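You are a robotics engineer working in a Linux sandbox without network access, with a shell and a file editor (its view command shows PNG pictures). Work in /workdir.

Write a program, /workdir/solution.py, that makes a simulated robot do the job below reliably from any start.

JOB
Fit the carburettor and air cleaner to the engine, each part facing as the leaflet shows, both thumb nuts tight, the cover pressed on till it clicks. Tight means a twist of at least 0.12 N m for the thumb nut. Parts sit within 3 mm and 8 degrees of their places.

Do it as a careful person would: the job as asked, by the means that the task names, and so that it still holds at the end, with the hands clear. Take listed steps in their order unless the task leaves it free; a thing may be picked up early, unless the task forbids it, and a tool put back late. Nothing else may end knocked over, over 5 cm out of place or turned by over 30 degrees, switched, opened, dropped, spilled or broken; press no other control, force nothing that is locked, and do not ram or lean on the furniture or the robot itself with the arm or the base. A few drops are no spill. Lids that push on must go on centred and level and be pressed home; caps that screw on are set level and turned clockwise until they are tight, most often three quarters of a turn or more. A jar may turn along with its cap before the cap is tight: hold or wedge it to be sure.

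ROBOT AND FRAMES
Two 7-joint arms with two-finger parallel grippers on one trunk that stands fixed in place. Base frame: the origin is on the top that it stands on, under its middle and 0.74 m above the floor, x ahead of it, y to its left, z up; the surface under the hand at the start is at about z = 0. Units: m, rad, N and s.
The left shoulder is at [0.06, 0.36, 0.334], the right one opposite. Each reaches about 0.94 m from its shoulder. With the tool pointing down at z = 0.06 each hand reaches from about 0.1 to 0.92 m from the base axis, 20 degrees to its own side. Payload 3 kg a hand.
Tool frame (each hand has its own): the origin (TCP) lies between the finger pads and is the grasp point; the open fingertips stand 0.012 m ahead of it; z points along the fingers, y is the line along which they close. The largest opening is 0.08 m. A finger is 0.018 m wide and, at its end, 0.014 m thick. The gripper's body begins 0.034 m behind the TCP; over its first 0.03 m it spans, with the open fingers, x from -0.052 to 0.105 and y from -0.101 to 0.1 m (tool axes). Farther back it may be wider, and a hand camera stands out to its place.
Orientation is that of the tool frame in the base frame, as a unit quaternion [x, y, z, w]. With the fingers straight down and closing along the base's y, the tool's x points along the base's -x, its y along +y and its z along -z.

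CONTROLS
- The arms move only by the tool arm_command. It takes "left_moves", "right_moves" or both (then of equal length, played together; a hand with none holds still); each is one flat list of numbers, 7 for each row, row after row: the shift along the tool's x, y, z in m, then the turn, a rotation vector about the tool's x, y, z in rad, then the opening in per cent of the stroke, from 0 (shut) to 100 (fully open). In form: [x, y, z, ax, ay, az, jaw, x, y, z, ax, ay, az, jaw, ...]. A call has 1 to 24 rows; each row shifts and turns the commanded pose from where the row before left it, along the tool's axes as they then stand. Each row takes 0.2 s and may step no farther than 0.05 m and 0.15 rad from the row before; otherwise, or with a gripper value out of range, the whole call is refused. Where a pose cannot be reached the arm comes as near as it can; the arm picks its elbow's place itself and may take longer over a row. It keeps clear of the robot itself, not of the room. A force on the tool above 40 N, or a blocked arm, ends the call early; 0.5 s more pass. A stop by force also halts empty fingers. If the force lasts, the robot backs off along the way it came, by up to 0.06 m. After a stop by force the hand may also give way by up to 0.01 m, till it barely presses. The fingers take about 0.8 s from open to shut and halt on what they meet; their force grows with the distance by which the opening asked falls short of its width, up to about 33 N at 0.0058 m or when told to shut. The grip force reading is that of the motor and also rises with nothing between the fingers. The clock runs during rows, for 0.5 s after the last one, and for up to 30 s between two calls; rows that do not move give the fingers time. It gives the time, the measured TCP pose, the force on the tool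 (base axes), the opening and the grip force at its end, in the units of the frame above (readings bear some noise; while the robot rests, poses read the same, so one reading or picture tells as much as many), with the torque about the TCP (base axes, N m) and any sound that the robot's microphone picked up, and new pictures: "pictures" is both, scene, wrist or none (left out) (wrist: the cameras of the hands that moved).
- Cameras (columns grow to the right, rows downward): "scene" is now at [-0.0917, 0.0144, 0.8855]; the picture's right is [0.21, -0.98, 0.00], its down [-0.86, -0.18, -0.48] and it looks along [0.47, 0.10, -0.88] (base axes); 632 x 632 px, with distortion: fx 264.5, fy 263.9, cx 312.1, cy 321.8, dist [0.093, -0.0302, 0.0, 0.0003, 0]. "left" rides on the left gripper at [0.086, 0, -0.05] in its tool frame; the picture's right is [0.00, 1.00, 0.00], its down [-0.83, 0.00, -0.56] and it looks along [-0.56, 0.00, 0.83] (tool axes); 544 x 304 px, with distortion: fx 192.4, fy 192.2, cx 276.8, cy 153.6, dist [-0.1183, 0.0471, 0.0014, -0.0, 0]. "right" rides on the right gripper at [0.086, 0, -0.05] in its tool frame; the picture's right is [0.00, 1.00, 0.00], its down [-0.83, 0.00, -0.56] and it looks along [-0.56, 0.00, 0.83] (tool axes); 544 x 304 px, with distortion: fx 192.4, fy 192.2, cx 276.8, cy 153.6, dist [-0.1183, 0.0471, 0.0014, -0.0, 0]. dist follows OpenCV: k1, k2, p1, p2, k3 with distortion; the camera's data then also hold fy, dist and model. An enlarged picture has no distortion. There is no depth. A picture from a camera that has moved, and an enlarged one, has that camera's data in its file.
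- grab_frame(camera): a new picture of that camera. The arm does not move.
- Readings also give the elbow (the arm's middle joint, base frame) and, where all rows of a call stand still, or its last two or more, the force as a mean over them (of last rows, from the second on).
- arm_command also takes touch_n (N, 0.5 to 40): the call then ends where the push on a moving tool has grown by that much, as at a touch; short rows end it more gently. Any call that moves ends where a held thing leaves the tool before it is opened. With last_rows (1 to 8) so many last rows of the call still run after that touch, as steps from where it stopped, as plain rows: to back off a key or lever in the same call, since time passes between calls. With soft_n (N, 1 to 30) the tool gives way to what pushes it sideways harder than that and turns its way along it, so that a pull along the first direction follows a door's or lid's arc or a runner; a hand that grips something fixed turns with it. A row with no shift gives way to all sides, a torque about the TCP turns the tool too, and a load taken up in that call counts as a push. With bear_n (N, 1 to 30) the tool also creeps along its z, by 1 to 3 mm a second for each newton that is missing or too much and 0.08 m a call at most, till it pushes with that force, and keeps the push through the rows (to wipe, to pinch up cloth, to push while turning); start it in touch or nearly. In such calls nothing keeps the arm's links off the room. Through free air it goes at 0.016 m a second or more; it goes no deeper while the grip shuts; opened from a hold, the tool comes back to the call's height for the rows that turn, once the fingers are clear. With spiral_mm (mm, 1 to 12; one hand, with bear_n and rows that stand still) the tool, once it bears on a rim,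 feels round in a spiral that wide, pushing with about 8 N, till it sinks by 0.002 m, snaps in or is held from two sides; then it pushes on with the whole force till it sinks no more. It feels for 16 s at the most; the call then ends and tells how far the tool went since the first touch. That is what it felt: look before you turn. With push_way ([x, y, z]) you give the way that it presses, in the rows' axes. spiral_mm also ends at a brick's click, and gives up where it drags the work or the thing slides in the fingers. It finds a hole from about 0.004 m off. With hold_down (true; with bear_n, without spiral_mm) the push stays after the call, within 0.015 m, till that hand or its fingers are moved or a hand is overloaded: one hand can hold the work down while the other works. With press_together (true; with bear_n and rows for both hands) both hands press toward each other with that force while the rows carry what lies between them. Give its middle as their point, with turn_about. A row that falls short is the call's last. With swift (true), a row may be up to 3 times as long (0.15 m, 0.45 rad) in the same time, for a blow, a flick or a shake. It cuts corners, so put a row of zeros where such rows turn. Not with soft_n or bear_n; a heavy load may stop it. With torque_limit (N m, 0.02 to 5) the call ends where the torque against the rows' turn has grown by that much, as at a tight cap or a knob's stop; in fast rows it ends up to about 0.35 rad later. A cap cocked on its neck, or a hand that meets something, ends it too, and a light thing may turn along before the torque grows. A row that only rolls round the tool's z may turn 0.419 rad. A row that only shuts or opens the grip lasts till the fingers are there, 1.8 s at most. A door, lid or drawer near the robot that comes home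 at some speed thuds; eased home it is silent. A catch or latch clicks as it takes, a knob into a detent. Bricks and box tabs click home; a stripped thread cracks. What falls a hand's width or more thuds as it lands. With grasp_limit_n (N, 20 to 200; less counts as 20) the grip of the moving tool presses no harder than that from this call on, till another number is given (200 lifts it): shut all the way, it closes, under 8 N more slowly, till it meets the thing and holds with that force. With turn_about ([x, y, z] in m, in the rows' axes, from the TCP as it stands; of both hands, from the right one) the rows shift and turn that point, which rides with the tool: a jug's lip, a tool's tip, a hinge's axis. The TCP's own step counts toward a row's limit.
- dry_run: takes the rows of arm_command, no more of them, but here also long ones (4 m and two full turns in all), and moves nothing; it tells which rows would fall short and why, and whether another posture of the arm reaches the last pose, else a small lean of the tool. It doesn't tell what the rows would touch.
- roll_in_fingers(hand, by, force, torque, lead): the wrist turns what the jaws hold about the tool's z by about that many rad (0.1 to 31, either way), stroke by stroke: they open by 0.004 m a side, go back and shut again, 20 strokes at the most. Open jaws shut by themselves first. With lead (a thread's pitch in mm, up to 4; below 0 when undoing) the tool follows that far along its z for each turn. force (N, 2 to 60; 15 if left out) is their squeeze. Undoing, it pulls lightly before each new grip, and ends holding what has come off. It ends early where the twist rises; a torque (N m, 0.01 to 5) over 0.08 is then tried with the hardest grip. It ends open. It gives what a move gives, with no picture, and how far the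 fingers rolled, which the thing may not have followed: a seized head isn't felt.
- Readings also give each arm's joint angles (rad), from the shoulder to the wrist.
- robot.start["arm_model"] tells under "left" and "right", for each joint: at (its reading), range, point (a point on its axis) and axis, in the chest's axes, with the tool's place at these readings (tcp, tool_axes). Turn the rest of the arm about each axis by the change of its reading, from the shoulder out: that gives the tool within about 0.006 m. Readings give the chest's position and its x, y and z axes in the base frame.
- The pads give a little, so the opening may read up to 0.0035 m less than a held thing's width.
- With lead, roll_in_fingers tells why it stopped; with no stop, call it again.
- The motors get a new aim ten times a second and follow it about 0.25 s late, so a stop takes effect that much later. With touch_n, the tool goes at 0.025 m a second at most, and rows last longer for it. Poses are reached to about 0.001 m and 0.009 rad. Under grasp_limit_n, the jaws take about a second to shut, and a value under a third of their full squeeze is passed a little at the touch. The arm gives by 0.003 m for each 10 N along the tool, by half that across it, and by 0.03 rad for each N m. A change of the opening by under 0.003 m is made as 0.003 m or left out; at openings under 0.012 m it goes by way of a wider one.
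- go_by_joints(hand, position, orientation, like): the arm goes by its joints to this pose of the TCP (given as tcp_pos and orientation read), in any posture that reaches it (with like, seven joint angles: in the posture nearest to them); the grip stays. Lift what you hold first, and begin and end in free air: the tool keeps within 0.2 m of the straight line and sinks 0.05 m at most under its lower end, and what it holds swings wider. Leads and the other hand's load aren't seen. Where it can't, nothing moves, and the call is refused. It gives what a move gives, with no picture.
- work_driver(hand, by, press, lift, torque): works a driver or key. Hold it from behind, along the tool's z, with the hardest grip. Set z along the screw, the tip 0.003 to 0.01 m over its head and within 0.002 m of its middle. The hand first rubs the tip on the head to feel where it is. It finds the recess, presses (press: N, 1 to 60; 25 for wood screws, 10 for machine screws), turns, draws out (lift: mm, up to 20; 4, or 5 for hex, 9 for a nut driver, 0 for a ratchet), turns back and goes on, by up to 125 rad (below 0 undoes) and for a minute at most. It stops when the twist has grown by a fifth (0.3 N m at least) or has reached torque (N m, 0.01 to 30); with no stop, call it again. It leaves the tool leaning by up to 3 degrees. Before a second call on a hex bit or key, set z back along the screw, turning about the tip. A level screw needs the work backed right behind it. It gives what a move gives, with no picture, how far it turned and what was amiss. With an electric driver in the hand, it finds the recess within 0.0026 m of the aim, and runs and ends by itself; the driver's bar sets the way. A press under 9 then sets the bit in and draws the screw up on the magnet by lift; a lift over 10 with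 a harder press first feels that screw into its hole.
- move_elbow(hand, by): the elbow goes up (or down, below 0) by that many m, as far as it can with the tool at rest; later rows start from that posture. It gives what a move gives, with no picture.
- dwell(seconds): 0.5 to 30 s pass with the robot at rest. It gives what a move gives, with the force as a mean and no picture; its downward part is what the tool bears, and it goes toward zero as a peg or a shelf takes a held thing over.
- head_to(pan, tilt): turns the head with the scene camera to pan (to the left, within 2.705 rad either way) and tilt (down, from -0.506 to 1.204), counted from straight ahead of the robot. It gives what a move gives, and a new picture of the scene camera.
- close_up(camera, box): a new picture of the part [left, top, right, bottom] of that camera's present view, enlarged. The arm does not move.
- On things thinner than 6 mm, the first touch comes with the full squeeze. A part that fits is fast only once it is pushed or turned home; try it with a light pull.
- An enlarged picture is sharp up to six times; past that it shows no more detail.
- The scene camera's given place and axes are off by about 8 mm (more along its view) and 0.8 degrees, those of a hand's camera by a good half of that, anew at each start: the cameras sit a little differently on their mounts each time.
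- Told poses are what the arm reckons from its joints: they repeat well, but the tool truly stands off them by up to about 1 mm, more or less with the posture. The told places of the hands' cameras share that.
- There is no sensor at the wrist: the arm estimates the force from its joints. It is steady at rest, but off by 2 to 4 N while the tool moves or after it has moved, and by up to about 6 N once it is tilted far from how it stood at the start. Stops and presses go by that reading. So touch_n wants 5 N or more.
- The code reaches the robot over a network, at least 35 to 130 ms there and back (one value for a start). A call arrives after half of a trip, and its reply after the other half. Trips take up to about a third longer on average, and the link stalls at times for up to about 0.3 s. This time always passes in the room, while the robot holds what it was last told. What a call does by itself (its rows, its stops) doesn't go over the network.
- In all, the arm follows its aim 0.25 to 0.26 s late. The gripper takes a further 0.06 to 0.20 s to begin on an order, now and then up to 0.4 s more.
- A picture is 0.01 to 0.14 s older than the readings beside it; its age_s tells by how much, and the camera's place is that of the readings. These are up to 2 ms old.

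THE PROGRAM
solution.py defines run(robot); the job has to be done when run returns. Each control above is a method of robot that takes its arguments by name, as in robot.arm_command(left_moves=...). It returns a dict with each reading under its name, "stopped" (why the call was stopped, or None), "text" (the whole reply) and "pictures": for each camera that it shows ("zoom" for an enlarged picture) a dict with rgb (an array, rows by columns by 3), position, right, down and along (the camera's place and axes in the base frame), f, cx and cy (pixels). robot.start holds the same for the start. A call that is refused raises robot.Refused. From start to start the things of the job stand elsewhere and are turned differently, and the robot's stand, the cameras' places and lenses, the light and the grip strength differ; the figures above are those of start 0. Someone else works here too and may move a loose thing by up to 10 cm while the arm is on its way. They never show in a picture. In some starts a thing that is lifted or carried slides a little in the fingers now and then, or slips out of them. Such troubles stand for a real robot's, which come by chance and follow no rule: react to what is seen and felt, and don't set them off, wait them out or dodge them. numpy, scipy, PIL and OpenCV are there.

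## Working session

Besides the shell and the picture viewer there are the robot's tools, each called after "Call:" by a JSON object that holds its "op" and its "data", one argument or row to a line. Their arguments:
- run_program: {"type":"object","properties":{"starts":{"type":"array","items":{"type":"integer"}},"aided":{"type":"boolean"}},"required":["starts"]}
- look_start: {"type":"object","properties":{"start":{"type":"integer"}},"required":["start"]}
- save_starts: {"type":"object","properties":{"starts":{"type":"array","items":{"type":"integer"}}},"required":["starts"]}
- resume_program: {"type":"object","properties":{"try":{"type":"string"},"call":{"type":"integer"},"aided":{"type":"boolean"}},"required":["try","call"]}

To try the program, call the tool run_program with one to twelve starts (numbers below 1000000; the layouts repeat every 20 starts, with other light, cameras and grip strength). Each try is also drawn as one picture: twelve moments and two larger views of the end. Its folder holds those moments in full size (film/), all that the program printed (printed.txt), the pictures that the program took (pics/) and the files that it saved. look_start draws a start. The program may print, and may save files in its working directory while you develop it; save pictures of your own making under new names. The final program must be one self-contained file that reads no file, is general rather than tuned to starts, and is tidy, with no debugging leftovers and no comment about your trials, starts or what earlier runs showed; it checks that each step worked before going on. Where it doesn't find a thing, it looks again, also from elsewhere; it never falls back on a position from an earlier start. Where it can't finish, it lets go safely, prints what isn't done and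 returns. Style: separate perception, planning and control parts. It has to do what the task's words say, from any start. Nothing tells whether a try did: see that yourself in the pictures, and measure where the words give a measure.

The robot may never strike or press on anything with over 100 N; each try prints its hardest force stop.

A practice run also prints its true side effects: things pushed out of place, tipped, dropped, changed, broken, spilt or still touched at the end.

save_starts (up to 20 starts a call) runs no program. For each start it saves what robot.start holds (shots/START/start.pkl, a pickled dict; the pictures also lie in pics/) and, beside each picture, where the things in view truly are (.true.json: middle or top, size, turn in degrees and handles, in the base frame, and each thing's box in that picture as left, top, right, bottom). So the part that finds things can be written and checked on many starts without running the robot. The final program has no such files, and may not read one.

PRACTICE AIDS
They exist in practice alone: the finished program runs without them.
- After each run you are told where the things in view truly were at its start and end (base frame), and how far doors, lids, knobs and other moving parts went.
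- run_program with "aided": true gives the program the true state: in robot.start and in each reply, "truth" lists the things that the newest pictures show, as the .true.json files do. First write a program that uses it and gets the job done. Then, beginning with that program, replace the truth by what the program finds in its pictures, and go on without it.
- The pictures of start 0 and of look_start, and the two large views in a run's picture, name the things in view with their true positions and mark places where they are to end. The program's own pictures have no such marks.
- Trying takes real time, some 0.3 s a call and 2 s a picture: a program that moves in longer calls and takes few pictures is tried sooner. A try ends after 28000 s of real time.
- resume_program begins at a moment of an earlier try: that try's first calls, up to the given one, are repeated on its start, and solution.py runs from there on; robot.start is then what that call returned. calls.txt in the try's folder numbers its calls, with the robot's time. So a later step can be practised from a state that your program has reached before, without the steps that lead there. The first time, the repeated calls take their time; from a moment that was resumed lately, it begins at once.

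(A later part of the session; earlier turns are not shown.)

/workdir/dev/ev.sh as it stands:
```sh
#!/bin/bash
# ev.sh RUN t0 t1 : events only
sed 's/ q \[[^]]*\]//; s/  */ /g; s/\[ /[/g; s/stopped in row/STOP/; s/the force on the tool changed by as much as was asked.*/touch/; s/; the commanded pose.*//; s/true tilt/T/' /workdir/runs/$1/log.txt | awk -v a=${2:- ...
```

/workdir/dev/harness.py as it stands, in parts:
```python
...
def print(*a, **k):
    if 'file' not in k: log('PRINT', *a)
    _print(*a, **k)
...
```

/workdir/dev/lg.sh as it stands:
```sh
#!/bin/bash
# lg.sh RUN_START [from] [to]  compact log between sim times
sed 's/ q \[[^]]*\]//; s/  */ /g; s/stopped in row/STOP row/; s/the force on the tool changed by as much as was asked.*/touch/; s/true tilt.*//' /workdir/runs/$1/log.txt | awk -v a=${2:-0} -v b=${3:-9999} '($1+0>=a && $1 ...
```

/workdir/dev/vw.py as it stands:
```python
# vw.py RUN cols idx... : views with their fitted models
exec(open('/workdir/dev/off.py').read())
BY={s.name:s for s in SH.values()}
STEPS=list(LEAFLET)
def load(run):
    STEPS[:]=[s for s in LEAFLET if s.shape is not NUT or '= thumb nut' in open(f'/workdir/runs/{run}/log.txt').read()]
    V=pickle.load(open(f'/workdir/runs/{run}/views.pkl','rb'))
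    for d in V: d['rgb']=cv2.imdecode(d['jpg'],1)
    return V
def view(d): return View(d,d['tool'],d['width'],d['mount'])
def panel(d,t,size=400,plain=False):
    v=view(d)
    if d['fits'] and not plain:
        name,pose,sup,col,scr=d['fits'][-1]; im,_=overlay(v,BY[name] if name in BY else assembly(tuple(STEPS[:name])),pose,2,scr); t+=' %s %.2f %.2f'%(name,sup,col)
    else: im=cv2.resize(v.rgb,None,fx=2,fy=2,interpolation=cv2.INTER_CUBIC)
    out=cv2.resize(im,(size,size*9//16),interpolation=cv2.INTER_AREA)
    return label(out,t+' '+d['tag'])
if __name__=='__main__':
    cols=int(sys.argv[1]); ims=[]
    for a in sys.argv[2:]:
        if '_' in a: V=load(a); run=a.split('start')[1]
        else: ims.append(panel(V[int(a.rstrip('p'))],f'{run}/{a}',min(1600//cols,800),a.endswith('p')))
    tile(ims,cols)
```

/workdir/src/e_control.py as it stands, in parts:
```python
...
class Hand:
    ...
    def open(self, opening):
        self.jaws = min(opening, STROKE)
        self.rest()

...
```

```bash
cd /workdir && dev/ev.sh 018_start60 0 9999 | awk '/===== thumb nut/{f=1} f' | head -120
```

```text
 246.7 ===== thumb nut cpu 14.5 real 505
 246.7 PLAN thumb nut right angle 0 relpitch 90 tilt 0 cost 1.54 [1.3 0. -0.1 2.1 0. 1. 1.2]
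 253.5 v70 pick track thumb nut sup 0.97 col 0.74 [205.9 206.4 10.7] tilt 91.8 yaw 90.1 ERR [-0.1 0.4 2.7] T 90 yaw -90.0
 256.9 v71 pick track thumb nut sup 0.99 col 0.50 [207.2 206.4 10.2] tilt 91.4 yaw 90.0 ERR [1.2 0.4 2.2] T 90 yaw -90.0
 256.9 v71 pick settle thumb nut sup 0.92 col 0.51 [205.4 206.4 11.6] tilt 92.1 yaw 90.0 ERR [-0.6 0.4 3.6] T 90 yaw -90.0
 272.3 #216 r arm 6 {'touch_n': 7.0} p [414.7 -121.4 28.3] F [-0.3 0.7 -1.7] w 15.0 g 30 STOP 6 (right hand): touch
 278.3 v72 inspect track thumb nut sup 0.91 col 0.95 [413. -118.8 19.3] tilt 91.1 yaw 179.9 ERR [-2. -1.8 1.3] T 90 yaw 0.0
 278.3 PRINT thumb nut: it had to be laid out afresh
 278.3 PLAN thumb nut right angle 0 relpitch 104 tilt 13 cost 1.37 [0.2 -0.4 0.3 2.6 0.4 0.9 -1.4]
 284.0 v73 pick track thumb nut sup 0.96 col 0.73 [414.4 -117.5 20.5] tilt 91.5 yaw 179.5 ERR [-0.6 -0.5 2.5] T 90 yaw 0.0
 286.9 v74 pick track thumb nut sup 1.00 col 0.59 [414.1 -116.9 20.5] tilt 91.2 yaw 179.6 ERR [-0.9 0.1 2.5] T 90 yaw 0.0
 286.9 v74 pick settle thumb nut sup 0.96 col 0.59 [414.3 -117.9 21. ] tilt 91.5 yaw 179.4 ERR [-0.7 -0.9 3. ] T 90 yaw 0.0
 304.1 #236 r arm 6 {'touch_n': 7.0} p [414.9 449.4 31.8] F [-0.4 -0.3 4.1] w 15.0 g 30 STOP 6 (right hand): touch
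 306.5 #238 r arm 4 p [414.8 414.2 58.9] F [0.7 0.4 2.1] w 24.1 g 0 the right wrist leant on something, up to 28 N | stops so far: 1 | STOP 4 (right hand): the arm was bl
 306.5 PRINT thumb nut: a move was stopped (STOP 4 (right hand): the arm was blocked
 307.5 #239 r arm 2 p [414.9 406.3 65.1] F [-1.1 -0.5 2.3] w 24.1 g 0 the right wrist leant on something, up to 17 N | stops so far: 2 | STOP 2 (right hand): the arm was 
 307.5 PRINT thumb nut: a move was stopped (STOP 2 (right hand): the arm was blocked
 308.5 #240 r arm 2 p [416.1 397.5 71. ] F [-1.2 -0.1 2.6] w 24.1 g 0 the right wrist leant on something, up to 21 N | stops so far: 3 | STOP 2 (right hand): the arm was 
 308.5 PRINT thumb nut: a move was stopped (STOP 2 (right hand): the arm was blocked
 310.6 PLAN thumb nut left angle 0 relpitch 180 tilt 22 cost 0.58 [-0.5 -0.4 -0. 2.5 0.4 1.2 0.9]
 320.0 v75 pick track thumb nut sup 0.90 col 0.87 [414.8 450.7 22.7] tilt 174.6 yaw -1.1 ERR [-0.2 -1.3 3.7] T 0 yaw -113.0
 320.0 PRINT thumb nut: it lies otherwise than it seemed
 322.7 PLAN thumb nut left angle 0 relpitch 180 tilt 5 cost 0.50 [-0.3 -0.5 -0. 2.6 0.1 1. -1.9]
 329.4 v76 pick track thumb nut sup 1.00 col 0.51 [414.2 451.5 18.8] tilt 178.9 yaw -1.2 ERR [-0.8 -0.5 -0.2] T 0 yaw -113.0
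 332.5 v77 pick track thumb nut sup 1.00 col 0.87 [414.3 451.9 19.5] tilt 179.7 yaw -1.4 ERR [-0.7 -0.1 0.5] T 0 yaw -113.0
 332.5 v77 pick settle thumb nut sup 1.00 col 0.87 [414.2 451.9 19.5] tilt 179.5 yaw -1.2 ERR [-0.8 -0.1 0.5] T 0 yaw -113.0
 341.4 v78 sight_load match thumb nut sup 1.00 col 0.59 [374.1 127. 220. ] tilt 177.8 yaw 0.2 ERR [0.1 -1. 1. ] T 1 yaw -112.0
 341.4 v79 sight_engine match engine sup 0.59 col 0.93 [371.8 144.5 102.2] tilt 0.0 yaw -90.8 ERR [-0.2 1.5 4.2] T 0 yaw -91.0
 348.4 #267 l arm 6 {'touch_n': 7.0} p [415.2 -109. 31.3] F [0.5 -0.9 -0.1] w 15.4 g 30 stops so far: 3 | STOP 6 (left hand): touch
 361.8 v81 find_engine identify engine sup 0.83 col 0.98 [373. 145.3 96.8] tilt 2.3 yaw 91.3 ERR [1. 2.3 -1.2] T 0 yaw -91.0
 361.8 PRINT thumb nut: the engine was not where it had been
 361.8 PLAN thumb nut right angle 0 relpitch 180 tilt 0 cost 0.75 [0.6 -0.3 0. 2.5 0. 1. -1. ]
 367.3 v83 pick track thumb nut sup 1.00 col 0.56 [414.8 -109. 20.7] tilt 177.8 yaw -0.4 ERR [-0.2 0. 1.7] T 0 yaw -112.0
 370.2 v84 pick track thumb nut sup 1.00 col 0.64 [414.8 -108.2 20.4] tilt 177.2 yaw -0.4 ERR [-0.2 0.8 1.4] T 0 yaw -112.0
 370.2 v84 pick settle thumb nut sup 0.99 col 0.64 [414.8 -109.3 21.4] tilt 178.0 yaw 0.1 ERR [-0.2 -0.3 2.4] T 0 yaw -112.0
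 379.3 v85 sight_load match thumb nut sup 1.00 col 0.79 [372.9 125.1 218.4] tilt 178.6 yaw 1.2 ERR [-1.1 2.1 2.4] T 2 yaw -111.0
 379.3 v86 sight_engine match engine sup 0.59 col 0.85 [371.6 143.6 96.8] tilt 0.0 yaw -87.7 ERR [-0.4 0.6 -1.2] T 0 yaw -91.0
 386.0 #295 r arm 6 {'touch_n': 7.0} p [415.9 -112.7 32.9] F [0.1 0.3 -1. ] w 15.4 g 30 stops so far: 3 | STOP 6 (right hand): touch
 395.8 v88 find_engine identify engine sup 0.85 col 0.97 [369.1 141.2 100.3] tilt 3.7 yaw 104.2 ERR [-2.9 -1.8 2.3] T 0 yaw -91.0
 395.8 PRINT thumb nut: the engine was not where it had been
 395.8 PLAN thumb nut right angle 0 relpitch 180 tilt 0 cost 0.75 [0.6 -0.3 0. 2.5 0. 1. -1. ]
 401.2 v90 pick track thumb nut sup 1.00 col 0.62 [415.3 -112.1 20.5] tilt 177.6 yaw -0.4 ERR [-0.7 0.9 1.5] T 0 yaw -112.0
 404.1 v91 pick track thumb nut sup 1.00 col 0.64 [415.1 -111. 20.1] tilt 177.2 yaw -0.4 ERR [-0.9 2. 1.1] T 0 yaw -112.0
 404.1 v91 pick settle thumb nut sup 0.98 col 0.65 [415.1 -112.6 21.5] tilt 177.9 yaw -0.1 ERR [-0.9 0.4 2.5] T 0 yaw -112.0
 412.2 v92 sight_load match thumb nut sup 1.00 col 0.89 [373.2 121.7 218.8] tilt 179.1 yaw 14.4 ERR [-0.8 1.7 1.8] T 2 yaw -98.0
 412.2 v93 sight_engine match engine sup 0.62 col 0.92 [372.8 143.8 99.2] tilt 0.0 yaw -78.3 ERR [0.8 0.8 1.2] T 0 yaw -91.0
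 414.0 PRINT thumb nut: the arm fell short
 415.7 PRINT thumb nut: the arm fell short
 419.1 v94 sight_load match thumb nut sup 1.00 col 0.96 [377.8 122. 219.4] tilt 178.9 yaw 11.9 ERR [-1.2 1. 2.4] T 1 yaw -101.0
 419.1 v95 sight_engine match engine sup 0.66 col 0.86 [371.7 144. 98.2] tilt 0.0 yaw -79.1 ERR [-0.3 1. 0.2] T 0 yaw -91.0
 420.8 PRINT thumb nut: the arm fell short
 422.5 PRINT Could not clear the hand: the arm fell short.
 422.5 PRINT Stopped: the thumb nut would not go on. Not fitted: thumb nut, thumb nut, filter element, pre-filter sleeve, filter cover.
```

```bash
cd /workdir && dev/ev.sh 018_start62 0 9999 | head -70; echo; dev/ev.sh 018_start69 0 9999 | grep -E "sleeve|=====|PRINT" | head -50
```

```text
 2.5 ['chest axes', 'chest position', 'head pan, tilt', 'left_elbow', 'left_force', 'left_ft_torque', 'left_grip_force', 'left_gripper_width', 'left_joint angles', 'left_
 6.0 v1 find_engine identify engine sup 0.98 col 0.93 [372.3 44.5 94.8] tilt 0.4 yaw 90.1 ERR [-2.7 -5.5 -3.2] T 0 yaw -90.0
 8.2 v3 calibrate match engine sup 0.98 col 0.96 [372.8 44.7 92.2] tilt 0.5 yaw -90.0 ERR [-2.2 -5.3 -5.8] T 0 yaw -90.0
 11.1 v4 calibrate match engine sup 0.95 col 0.84 [372.9 49.2 89.8] tilt 0.2 yaw -90.0 ERR [-2.1 -0.8 -8.2] T 0 yaw -90.0
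 14.0 v5 calibrate match engine sup 0.92 col 0.82 [375.2 48.1 90.1] tilt 0.1 yaw -90.1 ERR [0.2 -1.9 -7.9] T 0 yaw -90.0
 17.6 v6 calibrate match engine sup 0.94 col 0.79 [377.3 50.1 89.7] tilt 0.4 yaw -90.1 ERR [2.3 0.1 -8.3] T 0 yaw -90.0
 20.8 v7 calibrate match engine sup 0.90 col 0.79 [375. 45.6 90.5] tilt 0.1 yaw -90.3 ERR [0. -4.4 -7.5] T 0 yaw -90.0
 20.8 ===== gasket cpu 2.0 real 25
 23.1 v9 seek identify filter base sup 0.87 col 0.98 [436.6 -144.9 16. ] tilt 0.0 yaw 89.8 ERR [-0.4 0.1 -1. ] T 0 yaw -90.0
 23.1 v10 seek identify filter cover sup 0.95 col 0.92 [253.4 -315.9 36.5] tilt 8.3 yaw 7.9 ERR [-0.6 1.1 -0.5] T 9 yaw 65.0
 23.1 v11 seek identify pre-filter sleeve sup 0.97 col 0.81 [232.9 -129.8 22.3] tilt 0.0 yaw -0.8 ERR [-0.1 1.2 -2.7] T 0 yaw 93.0
 23.1 v12 seek identify filter element sup 0.98 col 1.00 [462.1 -328.6 22.6] tilt 0.0 yaw 0.2 ERR [0.1 -0.6 -3.4] T 0 yaw 109.0
 23.1 v13 seek identify baffle plate sup 0.44 col 0.66 [559.7 18.5 33.7] tilt 0.0 yaw -72.7 ERR [260.7 -396.5 13.9] T 0 yaw -90.0
 23.1 v14 seek identify baffle plate sup 0.49 col 0.44 [512. 14.2 23. ] tilt 4.9 yaw -90.9 ERR [213. -400.8 3.2] T 0 yaw -90.0
 23.1 v15 seek identify baffle plate sup 0.26 col 0.19 [346.8 -325.2 19.9] tilt 0.0 yaw -0.3 ERR [47.8 -740.2 0.1] T 0 yaw -90.0
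 23.1 v16 seek identify carburettor sup 0.36 col 0.22 [491.1 42.9 28. ] tilt 7.6 yaw -85.3 ERR [55.5 -320.8 2. ] T 0 yaw 95.0
 23.1 v17 seek identify carburettor sup 0.31 col 0.08 [581.2 -499.1 28.2] tilt 0.0 yaw 0.8 ERR [151.3 -871.6 1.2] T 0 yaw 95.0
 23.1 v18 seek identify carburettor sup 0.31 col 0.05 [388. -328.3 33.1] tilt 14.5 yaw -174.9 ERR [-38.8 -685.6 7. ] T 0 yaw 95.0
 23.1 v19 seek identify gasket sup 0.12 col 0.12 [549.6 -511.6 22.8] tilt 0.0 yaw 26.7 ERR [179.6 -736.6 2.8] T 0 yaw -90.0
 23.1 v20 seek identify gasket sup 0.12 col 0.11 [550. -511.4 23.1] tilt 0.0 yaw 26.9 ERR [180. -736.4 3.1] T 0 yaw -90.0
 23.1 v21 seek identify thumb nut sup 0.92 col 0.86 [229.5 -37.9 18. ] tilt 0.0 yaw -0.7 ERR [0.5 1.1 -1. ] T 0 yaw -91.0
 23.1 v22 seek identify thumb nut sup 0.92 col 0.52 [287. 109.4 14.2] tilt 0.3 yaw 0.0 ERR [1. 3.4 -4.8] T 0 yaw -172.0
 34.0 v23 calibrate match engine sup 1.00 col 0.93 [376.3 56.1 100.4] tilt 0.6 yaw -90.2 ERR [1.3 6.1 2.4] T 0 yaw -90.0
 37.0 v24 calibrate match engine sup 0.94 col 0.72 [380.3 51.9 99. ] tilt 0.3 yaw -89.9 ERR [5.3 1.9 1. ] T 0 yaw -90.0
 39.9 v25 calibrate match engine sup 0.92 col 0.91 [374.5 55.5 98.7] tilt 0.4 yaw -89.9 ERR [-0.5 5.5 0.7] T 0 yaw -90.0
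 43.6 v26 calibrate match engine sup 0.89 col 0.70 [370.1 48.2 98.8] tilt 0.5 yaw -90.1 ERR [-4.9 -1.8 0.8] T 0 yaw -90.0
 46.8 v27 calibrate match engine sup 0.95 col 0.91 [373.2 54.2 100.3] tilt 0.4 yaw -90.2 ERR [-1.8 4.2 2.3] T 0 yaw -90.0
 49.3 v29 seek identify baffle plate sup 1.00 col 0.99 [299.7 413.8 19.2] tilt 0.0 yaw -89.7 ERR [0.7 -1.2 -0.6] T 0 yaw -90.0
 49.3 v30 seek identify carburettor sup 0.34 col 0.33 [303. 403.7 24.5] tilt 18.3 yaw 3.8 ERR [-126.8 31.3 -1.1] T 0 yaw 95.0
 49.3 v31 seek identify carburettor sup 0.76 col 0.79 [421.1 366.3 25.8] tilt 0.0 yaw 95.3 ERR [0.7 -0. -1.2] T 0 yaw 95.0
 49.3 v32 seek identify insulator block sup 0.94 col 0.99 [216.5 386.8 13.5] tilt 23.8 yaw 115.2 ERR [-0.5 -1.2 -1.5] T 24 yaw 115.0
 49.3 v33 seek identify gasket sup 1.00 col 0.98 [371.3 223.6 16.6] tilt 0.0 yaw 90.4 ERR [1.3 -1.4 -3.4] T 0 yaw -90.0
 49.3 v34 seek identify gasket sup 1.00 col 0.98 [290.7 223.2 17.4] tilt 0.0 yaw 90.3 ERR [0.7 -1.8 -2.6] T 0 yaw -90.0
 49.3 PLAN gasket left angle 0 relpitch 0 tilt 0 cost 1.17 [0.4 -0.6 0. 2.7 0. 1. -1.2]
 55.7 v35 pick track gasket sup 1.00 col 0.99 [369.9 224.4 18.7] tilt 0.0 yaw 90.1 ERR [-0.1 -0.6 -1.3] T 0 yaw -90.0
 58.7 v36 pick track gasket sup 1.00 col 0.99 [370. 224.1 19. ] tilt 0.0 yaw 90.0 ERR [0. -0.9 -1. ] T 0 yaw -90.0
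 58.7 v36 pick settle gasket sup 0.99 col 0.99 [369.9 224.9 19.8] tilt 0.9 yaw 90.1 ERR [-0.1 -0.1 -0.2] T 0 yaw -90.0
 67.8 v37 sight_load match gasket sup 1.00 col 0.96 [374.7 45.4 229.1] tilt 0.5 yaw 90.2 ERR [-0.3 -0.6 -0.9] T 1 yaw -90.0
 67.8 v37 sight_load refine gasket sup 1.00 col 0.95 [374.7 45.7 229.3] tilt 0.2 yaw 90.2 ERR [-0.3 -0.3 -0.7] T 1 yaw -90.0
 67.8 v38 sight_engine match engine sup 0.95 col 0.84 [374.9 49.8 97.9] tilt 0.0 yaw -89.9 ERR [-0.1 -0.2 -0.1] T 0 yaw -90.0
 69.7 v39 sight_load match gasket sup 1.00 col 0.94 [374.9 49.7 180.2] tilt 0.6 yaw 90.3 ERR [-0.1 -0.3 -0.8] T 1 yaw -90.0
 69.7 v39 sight_load refine gasket sup 1.00 col 0.94 [374.9 50.2 180.6] tilt 0.2 yaw 90.3 ERR [-0.1 0.2 -0.4] T 1 yaw -90.0
 79.3 ===== insulator block cpu 8.5 real 125
 79.3 PLAN insulator block left angle 27 relpitch 52 tilt 34 cost 3.51 [-1.6 0.8 2. 2.4 -0.8 1.9 0.4]
 84.4 #77 DRY left hand would fall short: row 8, 9 (row 8: the arm would meet the robot's body; short by 0.028 m and 0.0 rad; no clear posture reaches the last pose from 
 84.4 PLAN insulator block left angle 27 relpitch 52 tilt 34 cost 3.51 [-1.6 0.8 2. 2.4 -0.8 1.9 0.4]
 85.6 #79 DRY left hand would fall short: row 8, 9 (row 8: the arm would meet the robot's body; short by 0.028 m and 0.0 rad; no clear posture reaches the last pose from 
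 85.6 PLAN insulator block right angle 27 relpitch 52 tilt 34 cost 4.16 [1. 0.6 0.1 1.5 0.6 0.9 1.3]
 93.8 #82 DRY right hand would fall short: row 8 (row 8: the arm would meet the robot's body; short by 0.025 m and 0.0 rad; no clear posture reaches the last pose from he
 93.8 PLAN insulator block right angle 27 relpitch 52 tilt 34 cost 4.17 [1.1 0.6 -0. 1.5 0.7 1. 1.3]
 94.8 #84 DRY right hand would fall short: row 8 (row 8: the arm would meet the robot's body; short by 0.025 m and 0.0 rad; no clear posture reaches the last pose from he
 94.8 PLAN insulator block left angle 27 relpitch 52 tilt 34 cost 3.51 [-1.6 0.8 2. 2.4 -0.8 1.9 0.4]
 103.3 #87 DRY left hand would fall short: row 8, 9 (row 8: the arm would meet the robot's body; short by 0.028 m and 0.0 rad; no clear posture reaches the last pose from
 103.3 PLAN insulator block left angle 27 relpitch 52 tilt 34 cost 3.51 [-1.6 0.8 2. 2.4 -0.8 1.9 0.4]
 104.5 #89 DRY left hand would fall short: row 8, 9 (row 8: the arm would meet the robot's body; short by 0.028 m and 0.0 rad; no clear posture reaches the last pose from
 104.5 PLAN insulator block right angle 27 relpitch 52 tilt 34 cost 4.16 [1. 0.6 0.1 1.5 0.6 0.9 1.3]
 113.5 #92 DRY right hand would fall short: row 8 (row 8: the arm would meet the robot's body; short by 0.025 m and 0.0 rad; no clear posture reaches the last pose from h
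 113.5 PLAN insulator block right angle 27 relpitch 52 tilt 34 cost 4.17 [1.1 0.6 -0. 1.5 0.7 1. 1.3]
 114.5 #94 DRY right hand would fall short: row 8 (row 8: the arm would meet the robot's body; short by 0.025 m and 0.0 rad; no clear posture reaches the last pose from h
 121.5 v41 inspect track insulator block sup 0.90 col 1.00 [216.4 388.3 14.1] tilt 23.3 yaw 115.4 ERR [-0.6 0.3 -0.9] T 24 yaw 115.0
 121.5 PRINT insulator block: there is no way to take hold of it
 123.0 v42 inspect track insulator block sup 0.89 col 1.00 [216.8 388.2 13.7] tilt 23.6 yaw 115.3 ERR [-0.2 0.2 -1.3] T 24 yaw 115.0
 123.0 PRINT insulator block: there is no way to take hold of it
 124.5 v43 inspect track insulator block sup 0.93 col 1.00 [216.7 388.2 13.6] tilt 23.5 yaw 115.3 ERR [-0.3 0.2 -1.4] T 24 yaw 115.0
 124.5 PRINT insulator block: there is no way to take hold of it
 126.0 v44 inspect track insulator block sup 0.91 col 1.00 [216.7 388.2 13.7] tilt 23.4 yaw 115.3 ERR [-0.3 0.2 -1.3] T 24 yaw 115.0
 126.0 PRINT insulator block: there is no way to take hold of it
 127.5 v45 inspect track insulator block sup 0.91 col 1.00 [216.7 388.2 13.6] tilt 23.4 yaw 115.4 ERR [-0.3 0.2 -1.4] T 24 yaw 115.0
 127.5 PRINT insulator block: there is no way to take hold of it
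 129.1 v46 inspect track insulator block sup 0.90 col 1.00 [216.7 388.2 13.6] tilt 23.5 yaw 115.4 ERR [-0.3 0.2 -1.4] T 24 yaw 115.0

 19.9 ===== gasket cpu 2.3 real 27
 103.9 ===== insulator block cpu 9.3 real 149
 177.8 ===== baffle plate cpu 11.7 real 234
 240.4 ===== gasket cpu 13.8 real 320
 308.1 ===== carburettor cpu 15.8 real 416
 373.7 ===== filter base cpu 17.8 real 542
 443.6 ===== thumb nut cpu 20.6 real 673
 621.4 ===== thumb nut cpu 24.5 real 1340
 805.8 PRINT thumb nut: it does not run down
 878.6 ===== filter element cpu 30.3 real 1972
 946.3 ===== pre-filter sleeve cpu 32.8 real 2051
 980.8 PRINT Stopped: the pre-filter sleeve is not to be found. Not fitted: pre-filter sleeve, filter cover.
```

```bash
cd /workdir && dev/ev.sh 018_start69 0 104 | grep -E "seek" | head -50; echo; dev/ev.sh 018_start69 940 999 | head -30; echo; grep -E "DRY" runs/018_start62/log.txt | head -3 | cut -c1-600; dev/ev.sh 017_start42 60 180 | head -30
```

```text
 22.1 v9 seek identify filter base sup 0.91 col 0.99 [438.6 -143.2 19.1] tilt 0.0 yaw 89.7 ERR [1.6 1.8 2.1] T 0 yaw -90.0
 22.1 v10 seek identify filter cover sup 0.96 col 0.98 [238. -319.8 35.4] tilt 7.4 yaw 6.1 ERR [2. 2.2 -0.6] T 7 yaw -93.0
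 22.1 v11 seek identify filter element sup 0.96 col 1.00 [523.5 -344.5 21. ] tilt 9.0 yaw 0.3 ERR [2.5 0.5 -2. ] T 9 yaw -138.0
 22.1 v12 seek identify baffle plate sup 0.55 col 0.40 [522.4 22.6 11.7] tilt 8.3 yaw 93.2 ERR [223.4 -392.4 -8.1] T 0 yaw -90.0
 22.1 v13 seek identify baffle plate sup 0.37 col 0.08 [538.8 101.9 23.7] tilt 0.0 yaw -109.2 ERR [239.8 -313.1 3.9] T 0 yaw -90.0
 22.1 v14 seek identify baffle plate sup 0.25 col 0.11 [541.7 -266.5 12.7] tilt 0.0 yaw 89.4 ERR [242.7 -681.5 -7.1] T 0 yaw -90.0
 22.1 v15 seek identify carburettor sup 0.48 col 0.02 [525.2 28.9 30.9] tilt 4.8 yaw -90.7 ERR [37.7 -286. 4.5] T 0 yaw 7.0
 22.1 v16 seek identify carburettor sup 0.52 col 0.02 [526.9 73.6 31.2] tilt 6.1 yaw -90.1 ERR [39.4 -241.4 3.4] T 0 yaw 7.0
 22.1 v17 seek identify carburettor sup 0.20 col 0.07 [317.3 -359.9 31. ] tilt 0.0 yaw -0.2 ERR [-164.7 -684.4 4. ] T 0 yaw 7.0
 22.1 v18 seek identify insulator block sup 0.38 col 0.00 [518.9 -340.2 29.2] tilt 34.1 yaw 57.9 ERR [304.9 -597.2 14.2] T 15 yaw -21.0
 22.1 v19 seek identify thumb nut sup 0.91 col 0.77 [207.6 19.1 11.7] tilt 0.0 yaw 1.0 ERR [2.6 2.1 2.7] T 0 yaw 17.0
 22.1 v20 seek identify thumb nut sup 0.43 col 0.44 [287.6 -81.4 16.9] tilt 90.0 yaw 16.3 ERR [82.6 -98.4 7.9] T 0 yaw 17.0
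 22.1 v21 seek identify thumb nut sup 0.57 col 0.00 [297.7 -78.2 14.8] tilt 101.9 yaw -8.3 ERR [92.7 -95.2 5.8] T 0 yaw 17.0
 22.1 v22 seek identify thumb nut sup 0.63 col 0.00 [339.9 -109.3 19.5] tilt 82.4 yaw 117.5 ERR [134.9 -126.3 10.5] T 0 yaw 17.0
 46.8 v29 seek identify baffle plate sup 1.00 col 0.99 [300.2 413.6 21.9] tilt 0.0 yaw -90.0 ERR [1.2 -1.4 2.1] T 0 yaw -90.0
 46.8 v30 seek identify carburettor sup 0.32 col 0.33 [300.3 407.2 14.5] tilt 14.4 yaw 0.3 ERR [-181.7 82.9 -10.6] T 0 yaw 7.0
 46.8 v31 seek identify carburettor sup 0.94 col 0.81 [483. 323.6 26.7] tilt 0.0 yaw 7.5 ERR [2. -1.1 -0.3] T 0 yaw 7.0
 46.8 v32 seek identify insulator block sup 0.94 col 0.99 [214.2 255.7 16.1] tilt 14.4 yaw 159.2 ERR [0.2 -1.3 1.1] T 15 yaw -21.0
 46.8 v33 seek identify gasket sup 1.00 col 0.81 [371.5 223.8 16.3] tilt 0.0 yaw 90.2 ERR [1.5 -1.2 -3.7] T 0 yaw -90.0
 46.8 v34 seek identify gasket sup 1.00 col 0.79 [290.7 223.8 18.8] tilt 0.0 yaw 90.0 ERR [0.7 -1.2 -1.2] T 0 yaw -90.0
 46.8 v35 seek identify thumb nut sup 0.96 col 0.36 [234. 148.2 13.3] tilt 0.0 yaw 0.0 ERR [0. -2.8 -5.7] T 0 yaw -140.0

 946.3 ===== pre-filter sleeve cpu 32.8 real 2051
 980.8 PRINT Stopped: the pre-filter sleeve is not to be found. Not fitted: pre-filter sleeve, filter cover.

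  84.4 #77 DRY left hand would fall short: row 8, 9 (row 8: the arm would meet the robot's body; short by 0.028 m and 0.0 rad; no clear posture reaches the last pose from here; it does with the tool turned by [-0.209, 0.105, 0.14] rad about the base axes)
  85.6 #79 DRY left hand would fall short: row 8, 9 (row 8: the arm would meet the robot's body; short by 0.028 m and 0.0 rad; no clear posture reaches the last pose from here; it does with the tool turned by [-0.209, 0.105, 0.14] rad about the base axes)
  93.8 #82 DRY right hand would fall short: row 8 (row 8: the arm would meet the robot's body; short by 0.025 m and 0.0 rad; no clear posture reaches the last pose from here; it does with the tool turned by [-0.209, 0.105, 0.14] rad about the base axes)
 68.2 v31 sight_load match gasket sup 1.00 col 0.64 [375.7 55.9 230.2] tilt 0.2 yaw -90.0 ERR [-0.3 0.9 -0.8] T 0 yaw 90.0
 68.2 v31 sight_load refine gasket sup 1.00 col 0.64 [375.8 55.6 230.4] tilt 0.0 yaw -90.0 ERR [-0.2 0.6 -0.6] T 0 yaw 90.0
 68.2 v32 sight_engine match engine sup 0.93 col 0.76 [375. 50.5 97.4] tilt 0.0 yaw -90.2 ERR [0. 0.5 -0.6] T 0 yaw -90.0
 69.7 v33 sight_load match gasket sup 1.00 col 0.69 [375.3 50.5 180.5] tilt 0.1 yaw -89.9 ERR [-0.7 0.5 -0.5] T 0 yaw 90.0
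 69.7 v33 sight_load refine gasket sup 1.00 col 0.69 [375.4 50.4 180.6] tilt 0.0 yaw -89.9 ERR [-0.6 0.4 -0.4] T 0 yaw 90.0
 78.9 ===== insulator block cpu 5.1 real 138
 78.9 PLAN insulator block left angle 90 relpitch 52 tilt 32 cost 4.29 [1.6 0.5 -2.2 2.4 0.5 1.7 -0.4]
 89.5 v35 pick track insulator block sup 0.95 col 1.00 [217.6 389.9 17.5] tilt 25.6 yaw 115.2 ERR [0.6 1.9 2.5] T 24 yaw 115.0
 90.7 v36 pick track insulator block sup 0.92 col 1.00 [217. 389.7 17.6] tilt 13.9 yaw 115.7 ERR [-0. 1.7 2.6] T 24 yaw 115.0
 90.7 PRINT insulator block: it lies otherwise than it seemed
 93.9 PLAN insulator block left angle 90 relpitch 42 tilt 32 cost 3.34 [1.7 0.5 -2.2 2.4 0.4 1.7 -0.4]
 97.0 v37 pick track insulator block sup 0.91 col 1.00 [217.7 389.8 18.2] tilt 23.5 yaw 115.4 ERR [0.7 1.8 3.2] T 24 yaw 115.0
 97.0 PRINT insulator block: it lies otherwise than it seemed
 100.2 PLAN insulator block left angle 90 relpitch 52 tilt 32 cost 4.10 [1.6 0.5 -2.2 2.4 0.5 1.7 -0.4]
 103.3 v38 pick track insulator block sup 0.91 col 1.00 [217.7 389.8 17.6] tilt 25.5 yaw 115.1 ERR [0.7 1.8 2.6] T 24 yaw 115.0
 104.6 v39 pick track insulator block sup 0.93 col 1.00 [217.2 389.8 17.5] tilt 15.2 yaw 116.0 ERR [0.2 1.8 2.5] T 24 yaw 115.0
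 115.8 v40 sight_load match insulator block sup 0.93 col 1.00 [434.8 50. 237.4] tilt 4.5 yaw 89.8 ERR [1.8 1. 2.4] T 9 yaw 90.0
 115.8 v41 sight_engine match engine sup 0.88 col 0.78 [378.3 50.7 97.1] tilt 0.0 yaw -89.4 ERR [3.3 0.7 -0.9] T 0 yaw -90.0
 117.8 v42 sight_load match insulator block sup 0.96 col 1.00 [378.4 51.2 187.6] tilt 0.7 yaw 90.4 ERR [2.4 1.2 2.6] T 9 yaw 90.0
 117.8 v42 sight_load refine insulator block sup 0.95 col 1.00 [378.3 51.1 187.8] tilt 0.1 yaw 90.4 ERR [2.3 1.1 2.8] T 9 yaw 90.0
 123.9 #105 l arm 13 {'touch_n': 11.0} p [383.3 49.6 119.1] F [4.6 -1.6 -1.1] w 60.7 g 31 STOP 13 (left hand): touch
 127.7 PRINT NOT SEATED
 127.7 ===== baffle plate cpu 6.5 real 230
 127.7 PLAN baffle plate left angle 90 relpitch 22 tilt 22 cost 1.24 [-0.2 -0.4 0.1 2.5 -0. 1.4 -0.2]
 131.9 v44 pick track baffle plate sup 0.98 col 0.63 [300.3 415.3 22.7] tilt 0.0 yaw -89.9 ERR [1.3 0.3 2.9] T 0 yaw -90.0
 133.2 v45 pick track baffle plate sup 0.98 col 0.19 [300.4 415.5 22.8] tilt 0.0 yaw -89.8 ERR [1.4 0.5 3. ] T 0 yaw -90.0
 133.2 v45 pick settle baffle plate sup 0.98 col 0.19 [300.3 415.4 22.9] tilt 0.0 yaw -89.8 ERR [1.3 0.4 3.1] T 0 yaw -90.0
 142.5 v46 sight_load match baffle plate sup 0.95 col 0.13 [432.2 51.6 230.3] tilt 0.2 yaw -89.2 ERR [2.2 0.6 2.5] T 0 yaw -89.0
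 142.5 v46 sight_load refine baffle plate sup 0.94 col 0.13 [431.6 51.5 230.5] tilt 0.9 yaw -89.3 ERR [1.6 0.5 2.7] T 0 yaw -89.0
 142.5 v47 sight_engine match engine sup 0.82 col 1.00 [376.7 51.1 97.6] tilt 0.0 yaw -88.8 ERR [1.7 1.1 -0.4] T 0 yaw -90.0
```

```bash
cd /workdir && dev/lg.sh 018_start60 287 312 | head -40;  dev/lg.sh 018_start60 412 425 | head -40
```

```text
 287.8 #228 r arm 1 p [ 414.2 -127. 47.7] F [-0.1 0.5 1. ] w 28.0 g 0 
 289.4 #229 r arm 5 {'touch_n': 7.0} p [ 414.3 -123.6 27.7] F [0.4 0.2 0.4] w 28.0 g 0 
 290.5 #230 r arm 2 {'grasp_limit_n': 200} p [ 414.3 -123.6 27.8] F [0.4 0.2 0.5] w 15.0 g 30 
 291.9 #231 r arm 4 p [ 412.6 -142. 103.9] F [ 0.3 0.1 -0.8] w 15.0 g 30 
 293.4 #232 r arm 5 p [ 412.4 -141.8 300.5] F [-0.2 0.5 0.2] w 15.0 g 30 
 299.5 #233 r go_ 0 p [415.1 408.7 230. ] F [0. 0. 2.4] w 15.0 g 31 
 302.1 #235 r arm 10 p [414.7 448.7 54. ] F [-0.4 -0.3 2.6] w 15.0 g 30 
 304.1 #236 r arm 6 {'touch_n': 7.0} p [414.9 449.4 31.8] F [-0.4 -0.3 4.1] w 15.0 g 30 STOP row 6 (right hand): touch
 305.2 #237 r arm 2 p [414.2 449.2 31.4] F [-0.5 -0.6 2.9] w 24.1 g 0 
 306.5 #238 r arm 4 p [414.8 414.2 58.9] F [0.7 0.4 2.1] w 24.1 g 0 the right wrist leant on something, up to 28 N | stops so far: 1 | STOP row 4 (right hand): the arm was blocked; the commanded pose 
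 306.5 PRINT thumb nut: a move was stopped (STOP row 4 (right hand): the arm was blocked; the commanded pose is now the measured one)
 307.5 #239 r arm 2 p [414.9 406.3 65.1] F [-1.1 -0.5 2.3] w 24.1 g 0 the right wrist leant on something, up to 17 N | stops so far: 2 | STOP row 2 (right hand): the arm was blocked; the commanded pos
 307.5 PRINT thumb nut: a move was stopped (STOP row 2 (right hand): the arm was blocked; the commanded pose is now the measured one)
 308.5 #240 r arm 2 p [416.1 397.5 71. ] F [-1.2 -0.1 2.6] w 24.1 g 0 the right wrist leant on something, up to 21 N | stops so far: 3 | STOP row 2 (right hand): the arm was blocked; the commanded pos
 308.5 PRINT thumb nut: a move was stopped (STOP row 2 (right hand): the arm was blocked; the commanded pose is now the measured one)
 309.2 #241 r arm 1 p [414.3 385.5 76.8] F [-0.9 0.1 2.5] w 24.1 g 0 the right wrist leant on something, up to 20 N | stops so far: 3
 310.6 #242 r arm 4 p [414.9 408.6 228.3] F [-0.1 -1. 1.8] w 24.1 g 0 the right wrist leant on something, up to 10 N | stops so far: 3
 310.6 PLAN thumb nut left angle 0 relpitch 180 tilt 22 cost 0.58 [-0.5 -0.4 -0. 2.5 0.4 1.2 0.9]
 412.2 #315 r go_ 0 p [374.3 119.9 231.9] F [-0.6 0.4 -0.9] w 15.0 g 30 stops so far: 3
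 412.2 v92 sight_load match thumb nut sup 1.00 col 0.89 [373.2 121.7 218.8] tilt 179.1 yaw 14.4 ERR [-0.8 1.7 1.8] 
 412.2 v93 sight_engine match engine sup 0.62 col 0.92 [372.8 143.8 99.2] tilt 0.0 yaw -78.3 ERR [0.8 0.8 1.2] 
 414.0 #319 r arm 4 p [378.4 120.7 192.2] F [-3.3 -3.8 16.4] w 15.0 g 30 stops so far: 3
 414.0 PRINT thumb nut: the arm fell short
 414.9 #320 r arm 2 p [378.5 120.8 192.2] F [-2.9 -3.3 16.1] w 15.0 g 30 stops so far: 3
 415.7 #321 r arm 1 p [378.2 119.5 202.2] F [ 0.2 0.5 -0.8] w 15.0 g 30 stops so far: 3
 415.7 PRINT thumb nut: the arm fell short
 416.6 #322 r arm 2 p [378.3 119.6 202.2] F [ 0.2 0.6 -0.8] w 15.0 g 30 stops so far: 3
 417.4 #323 r arm 1 p [378.6 120.2 209.6] F [ 1. 0.7 -1.6] w 15.0 g 29 stops so far: 3
 418.2 #324 r arm 1 p [378.5 120.4 240.7] F [ 0.5 1. -1.4] w 15.0 g 30 stops so far: 3
 419.1 #325 r go_ 0 p [378.7 120.6 234. ] F [ 0.3 1. -0.6] w 15.0 g 30 stops so far: 3
 419.1 v94 sight_load match thumb nut sup 1.00 col 0.96 [377.8 122. 219.4] tilt 178.9 yaw 11.9 ERR [-1.2 1. 2.4] 
 419.1 v95 sight_engine match engine sup 0.66 col 0.86 [371.7 144. 98.2] tilt 0.0 yaw -79.1 ERR [-0.3 1. 0.2] 
 420.8 #329 r arm 4 p [378.7 121.9 193.2] F [-1.8 -4.4 13.9] w 15.0 g 30 stops so far: 3
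 420.8 PRINT thumb nut: the arm fell short
 421.8 #330 r arm 2 p [378.7 122.2 193.1] F [-1.4 -3.5 13.7] w 15.0 g 30 stops so far: 3
 422.5 #331 r arm 1 p [376.1 120.1 204. ] F [ 0.2 -1. 0.1] w 15.0 g 30 stops so far: 3
 422.5 PRINT Could not clear the hand: the arm fell short.
 422.5 PRINT Stopped: the thumb nut would not go on. Not fitted: thumb nut, thumb nut, filter element, pre-filter sleeve, filter cover.
 422.5 END cpu 24.1 real 865
```

```bash
cd /workdir && python3 dev/vw.py 3 018_start60 70 71 73 74 76 77 78 79 86 92 93 95 && python3 - <<'E'
import pickle
V=pickle.load(open('/workdir/runs/018_start69/views.pkl','rb'))
print([(i,d['tag'],round(d['t'])) for i,d in enumerate(V) if d['tag']=='overview'])
E
```

```text
[(0, 'overview', 4), (8, 'overview', 22), (28, 'overview', 47), (36, 'overview', 50), (37, 'overview', 58), (38, 'overview', 63), (39, 'overview', 67), (40, 'overview', 70), (41, 'overview', 76), (48, 'overview', 110), (49, 'overview', 116), (50, 'overview', 118), (51, 'overview', 125), (52, 'overview', 130), (53, 'overview', 134), (54, 'overview', 136), (55, 'overview', 142), (62, 'overview', 180), (63, 'overview', 186), (64, 'overview', 188), (65, 'overview', 194), (66, 'overview', 200), (67, 'overview', 204), (68, 'overview', 206), (69, 'overview', 213), (76, 'overview', 246), (77, 'overview', 252), (78, 'overview', 254), (79, 'overview', 261), (80, 'overview', 266), (81, 'overview', 270), (82, 'overview', 272), (83, 'overview', 278), (90, 'overview', 310), (91, 'overview', 316), (92, 'overview', 318), (93, 'overview', 325), (94, 'overview', 330), (95, 'overview', 334), (96, 'overview', 336), (97, 'overview', 342), (105, 'overview', 381), (106, 'overview', 386), (107, 'overview', 388), (108, 'overview', 395), (109, 'overview', 400), (110, 'overview',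 404), (111, 'overview', 406), (112, 'overview', 412), (119, 'overview', 446), (120, 'overview', 452), (121, 'overview', 453), (122, 'overview', 460), (123, 'overview', 466), (124, 'overview', 470), (125, 'overview', 472), (126, 'overview', 479), (147, 'overview', 623), (148, 'overview', 629), (149, 'overview', 631), (150, 'overview', 638), (151, 'overview', 643), (152, 'overview', 647), (153, 'overview', 650), (154, 'overview', 656), (181, 'overview', 813), (182, 'overview', 818), (183, 'overview', 820), (184, 'overview', 827), (185, 'overview', 833), (186, 'overview', 837), (187, 'overview', 839), (188, 'overview', 845), (196, 'overview', 885), (197, 'overview', 890), (198, 'overview', 892), (199, 'overview', 899), (200, 'overview', 905), (201, 'overview', 909), (202, 'overview', 910), (203, 'overview', 916), (210, 'overview', 949), (211, 'overview', 955), (212, 'overview', 956), (213, 'overview', 963), (214, 'overview', 969), (215, 'overview', 973), (216, 'overview', 975), (217, 'overview', 981)]
```

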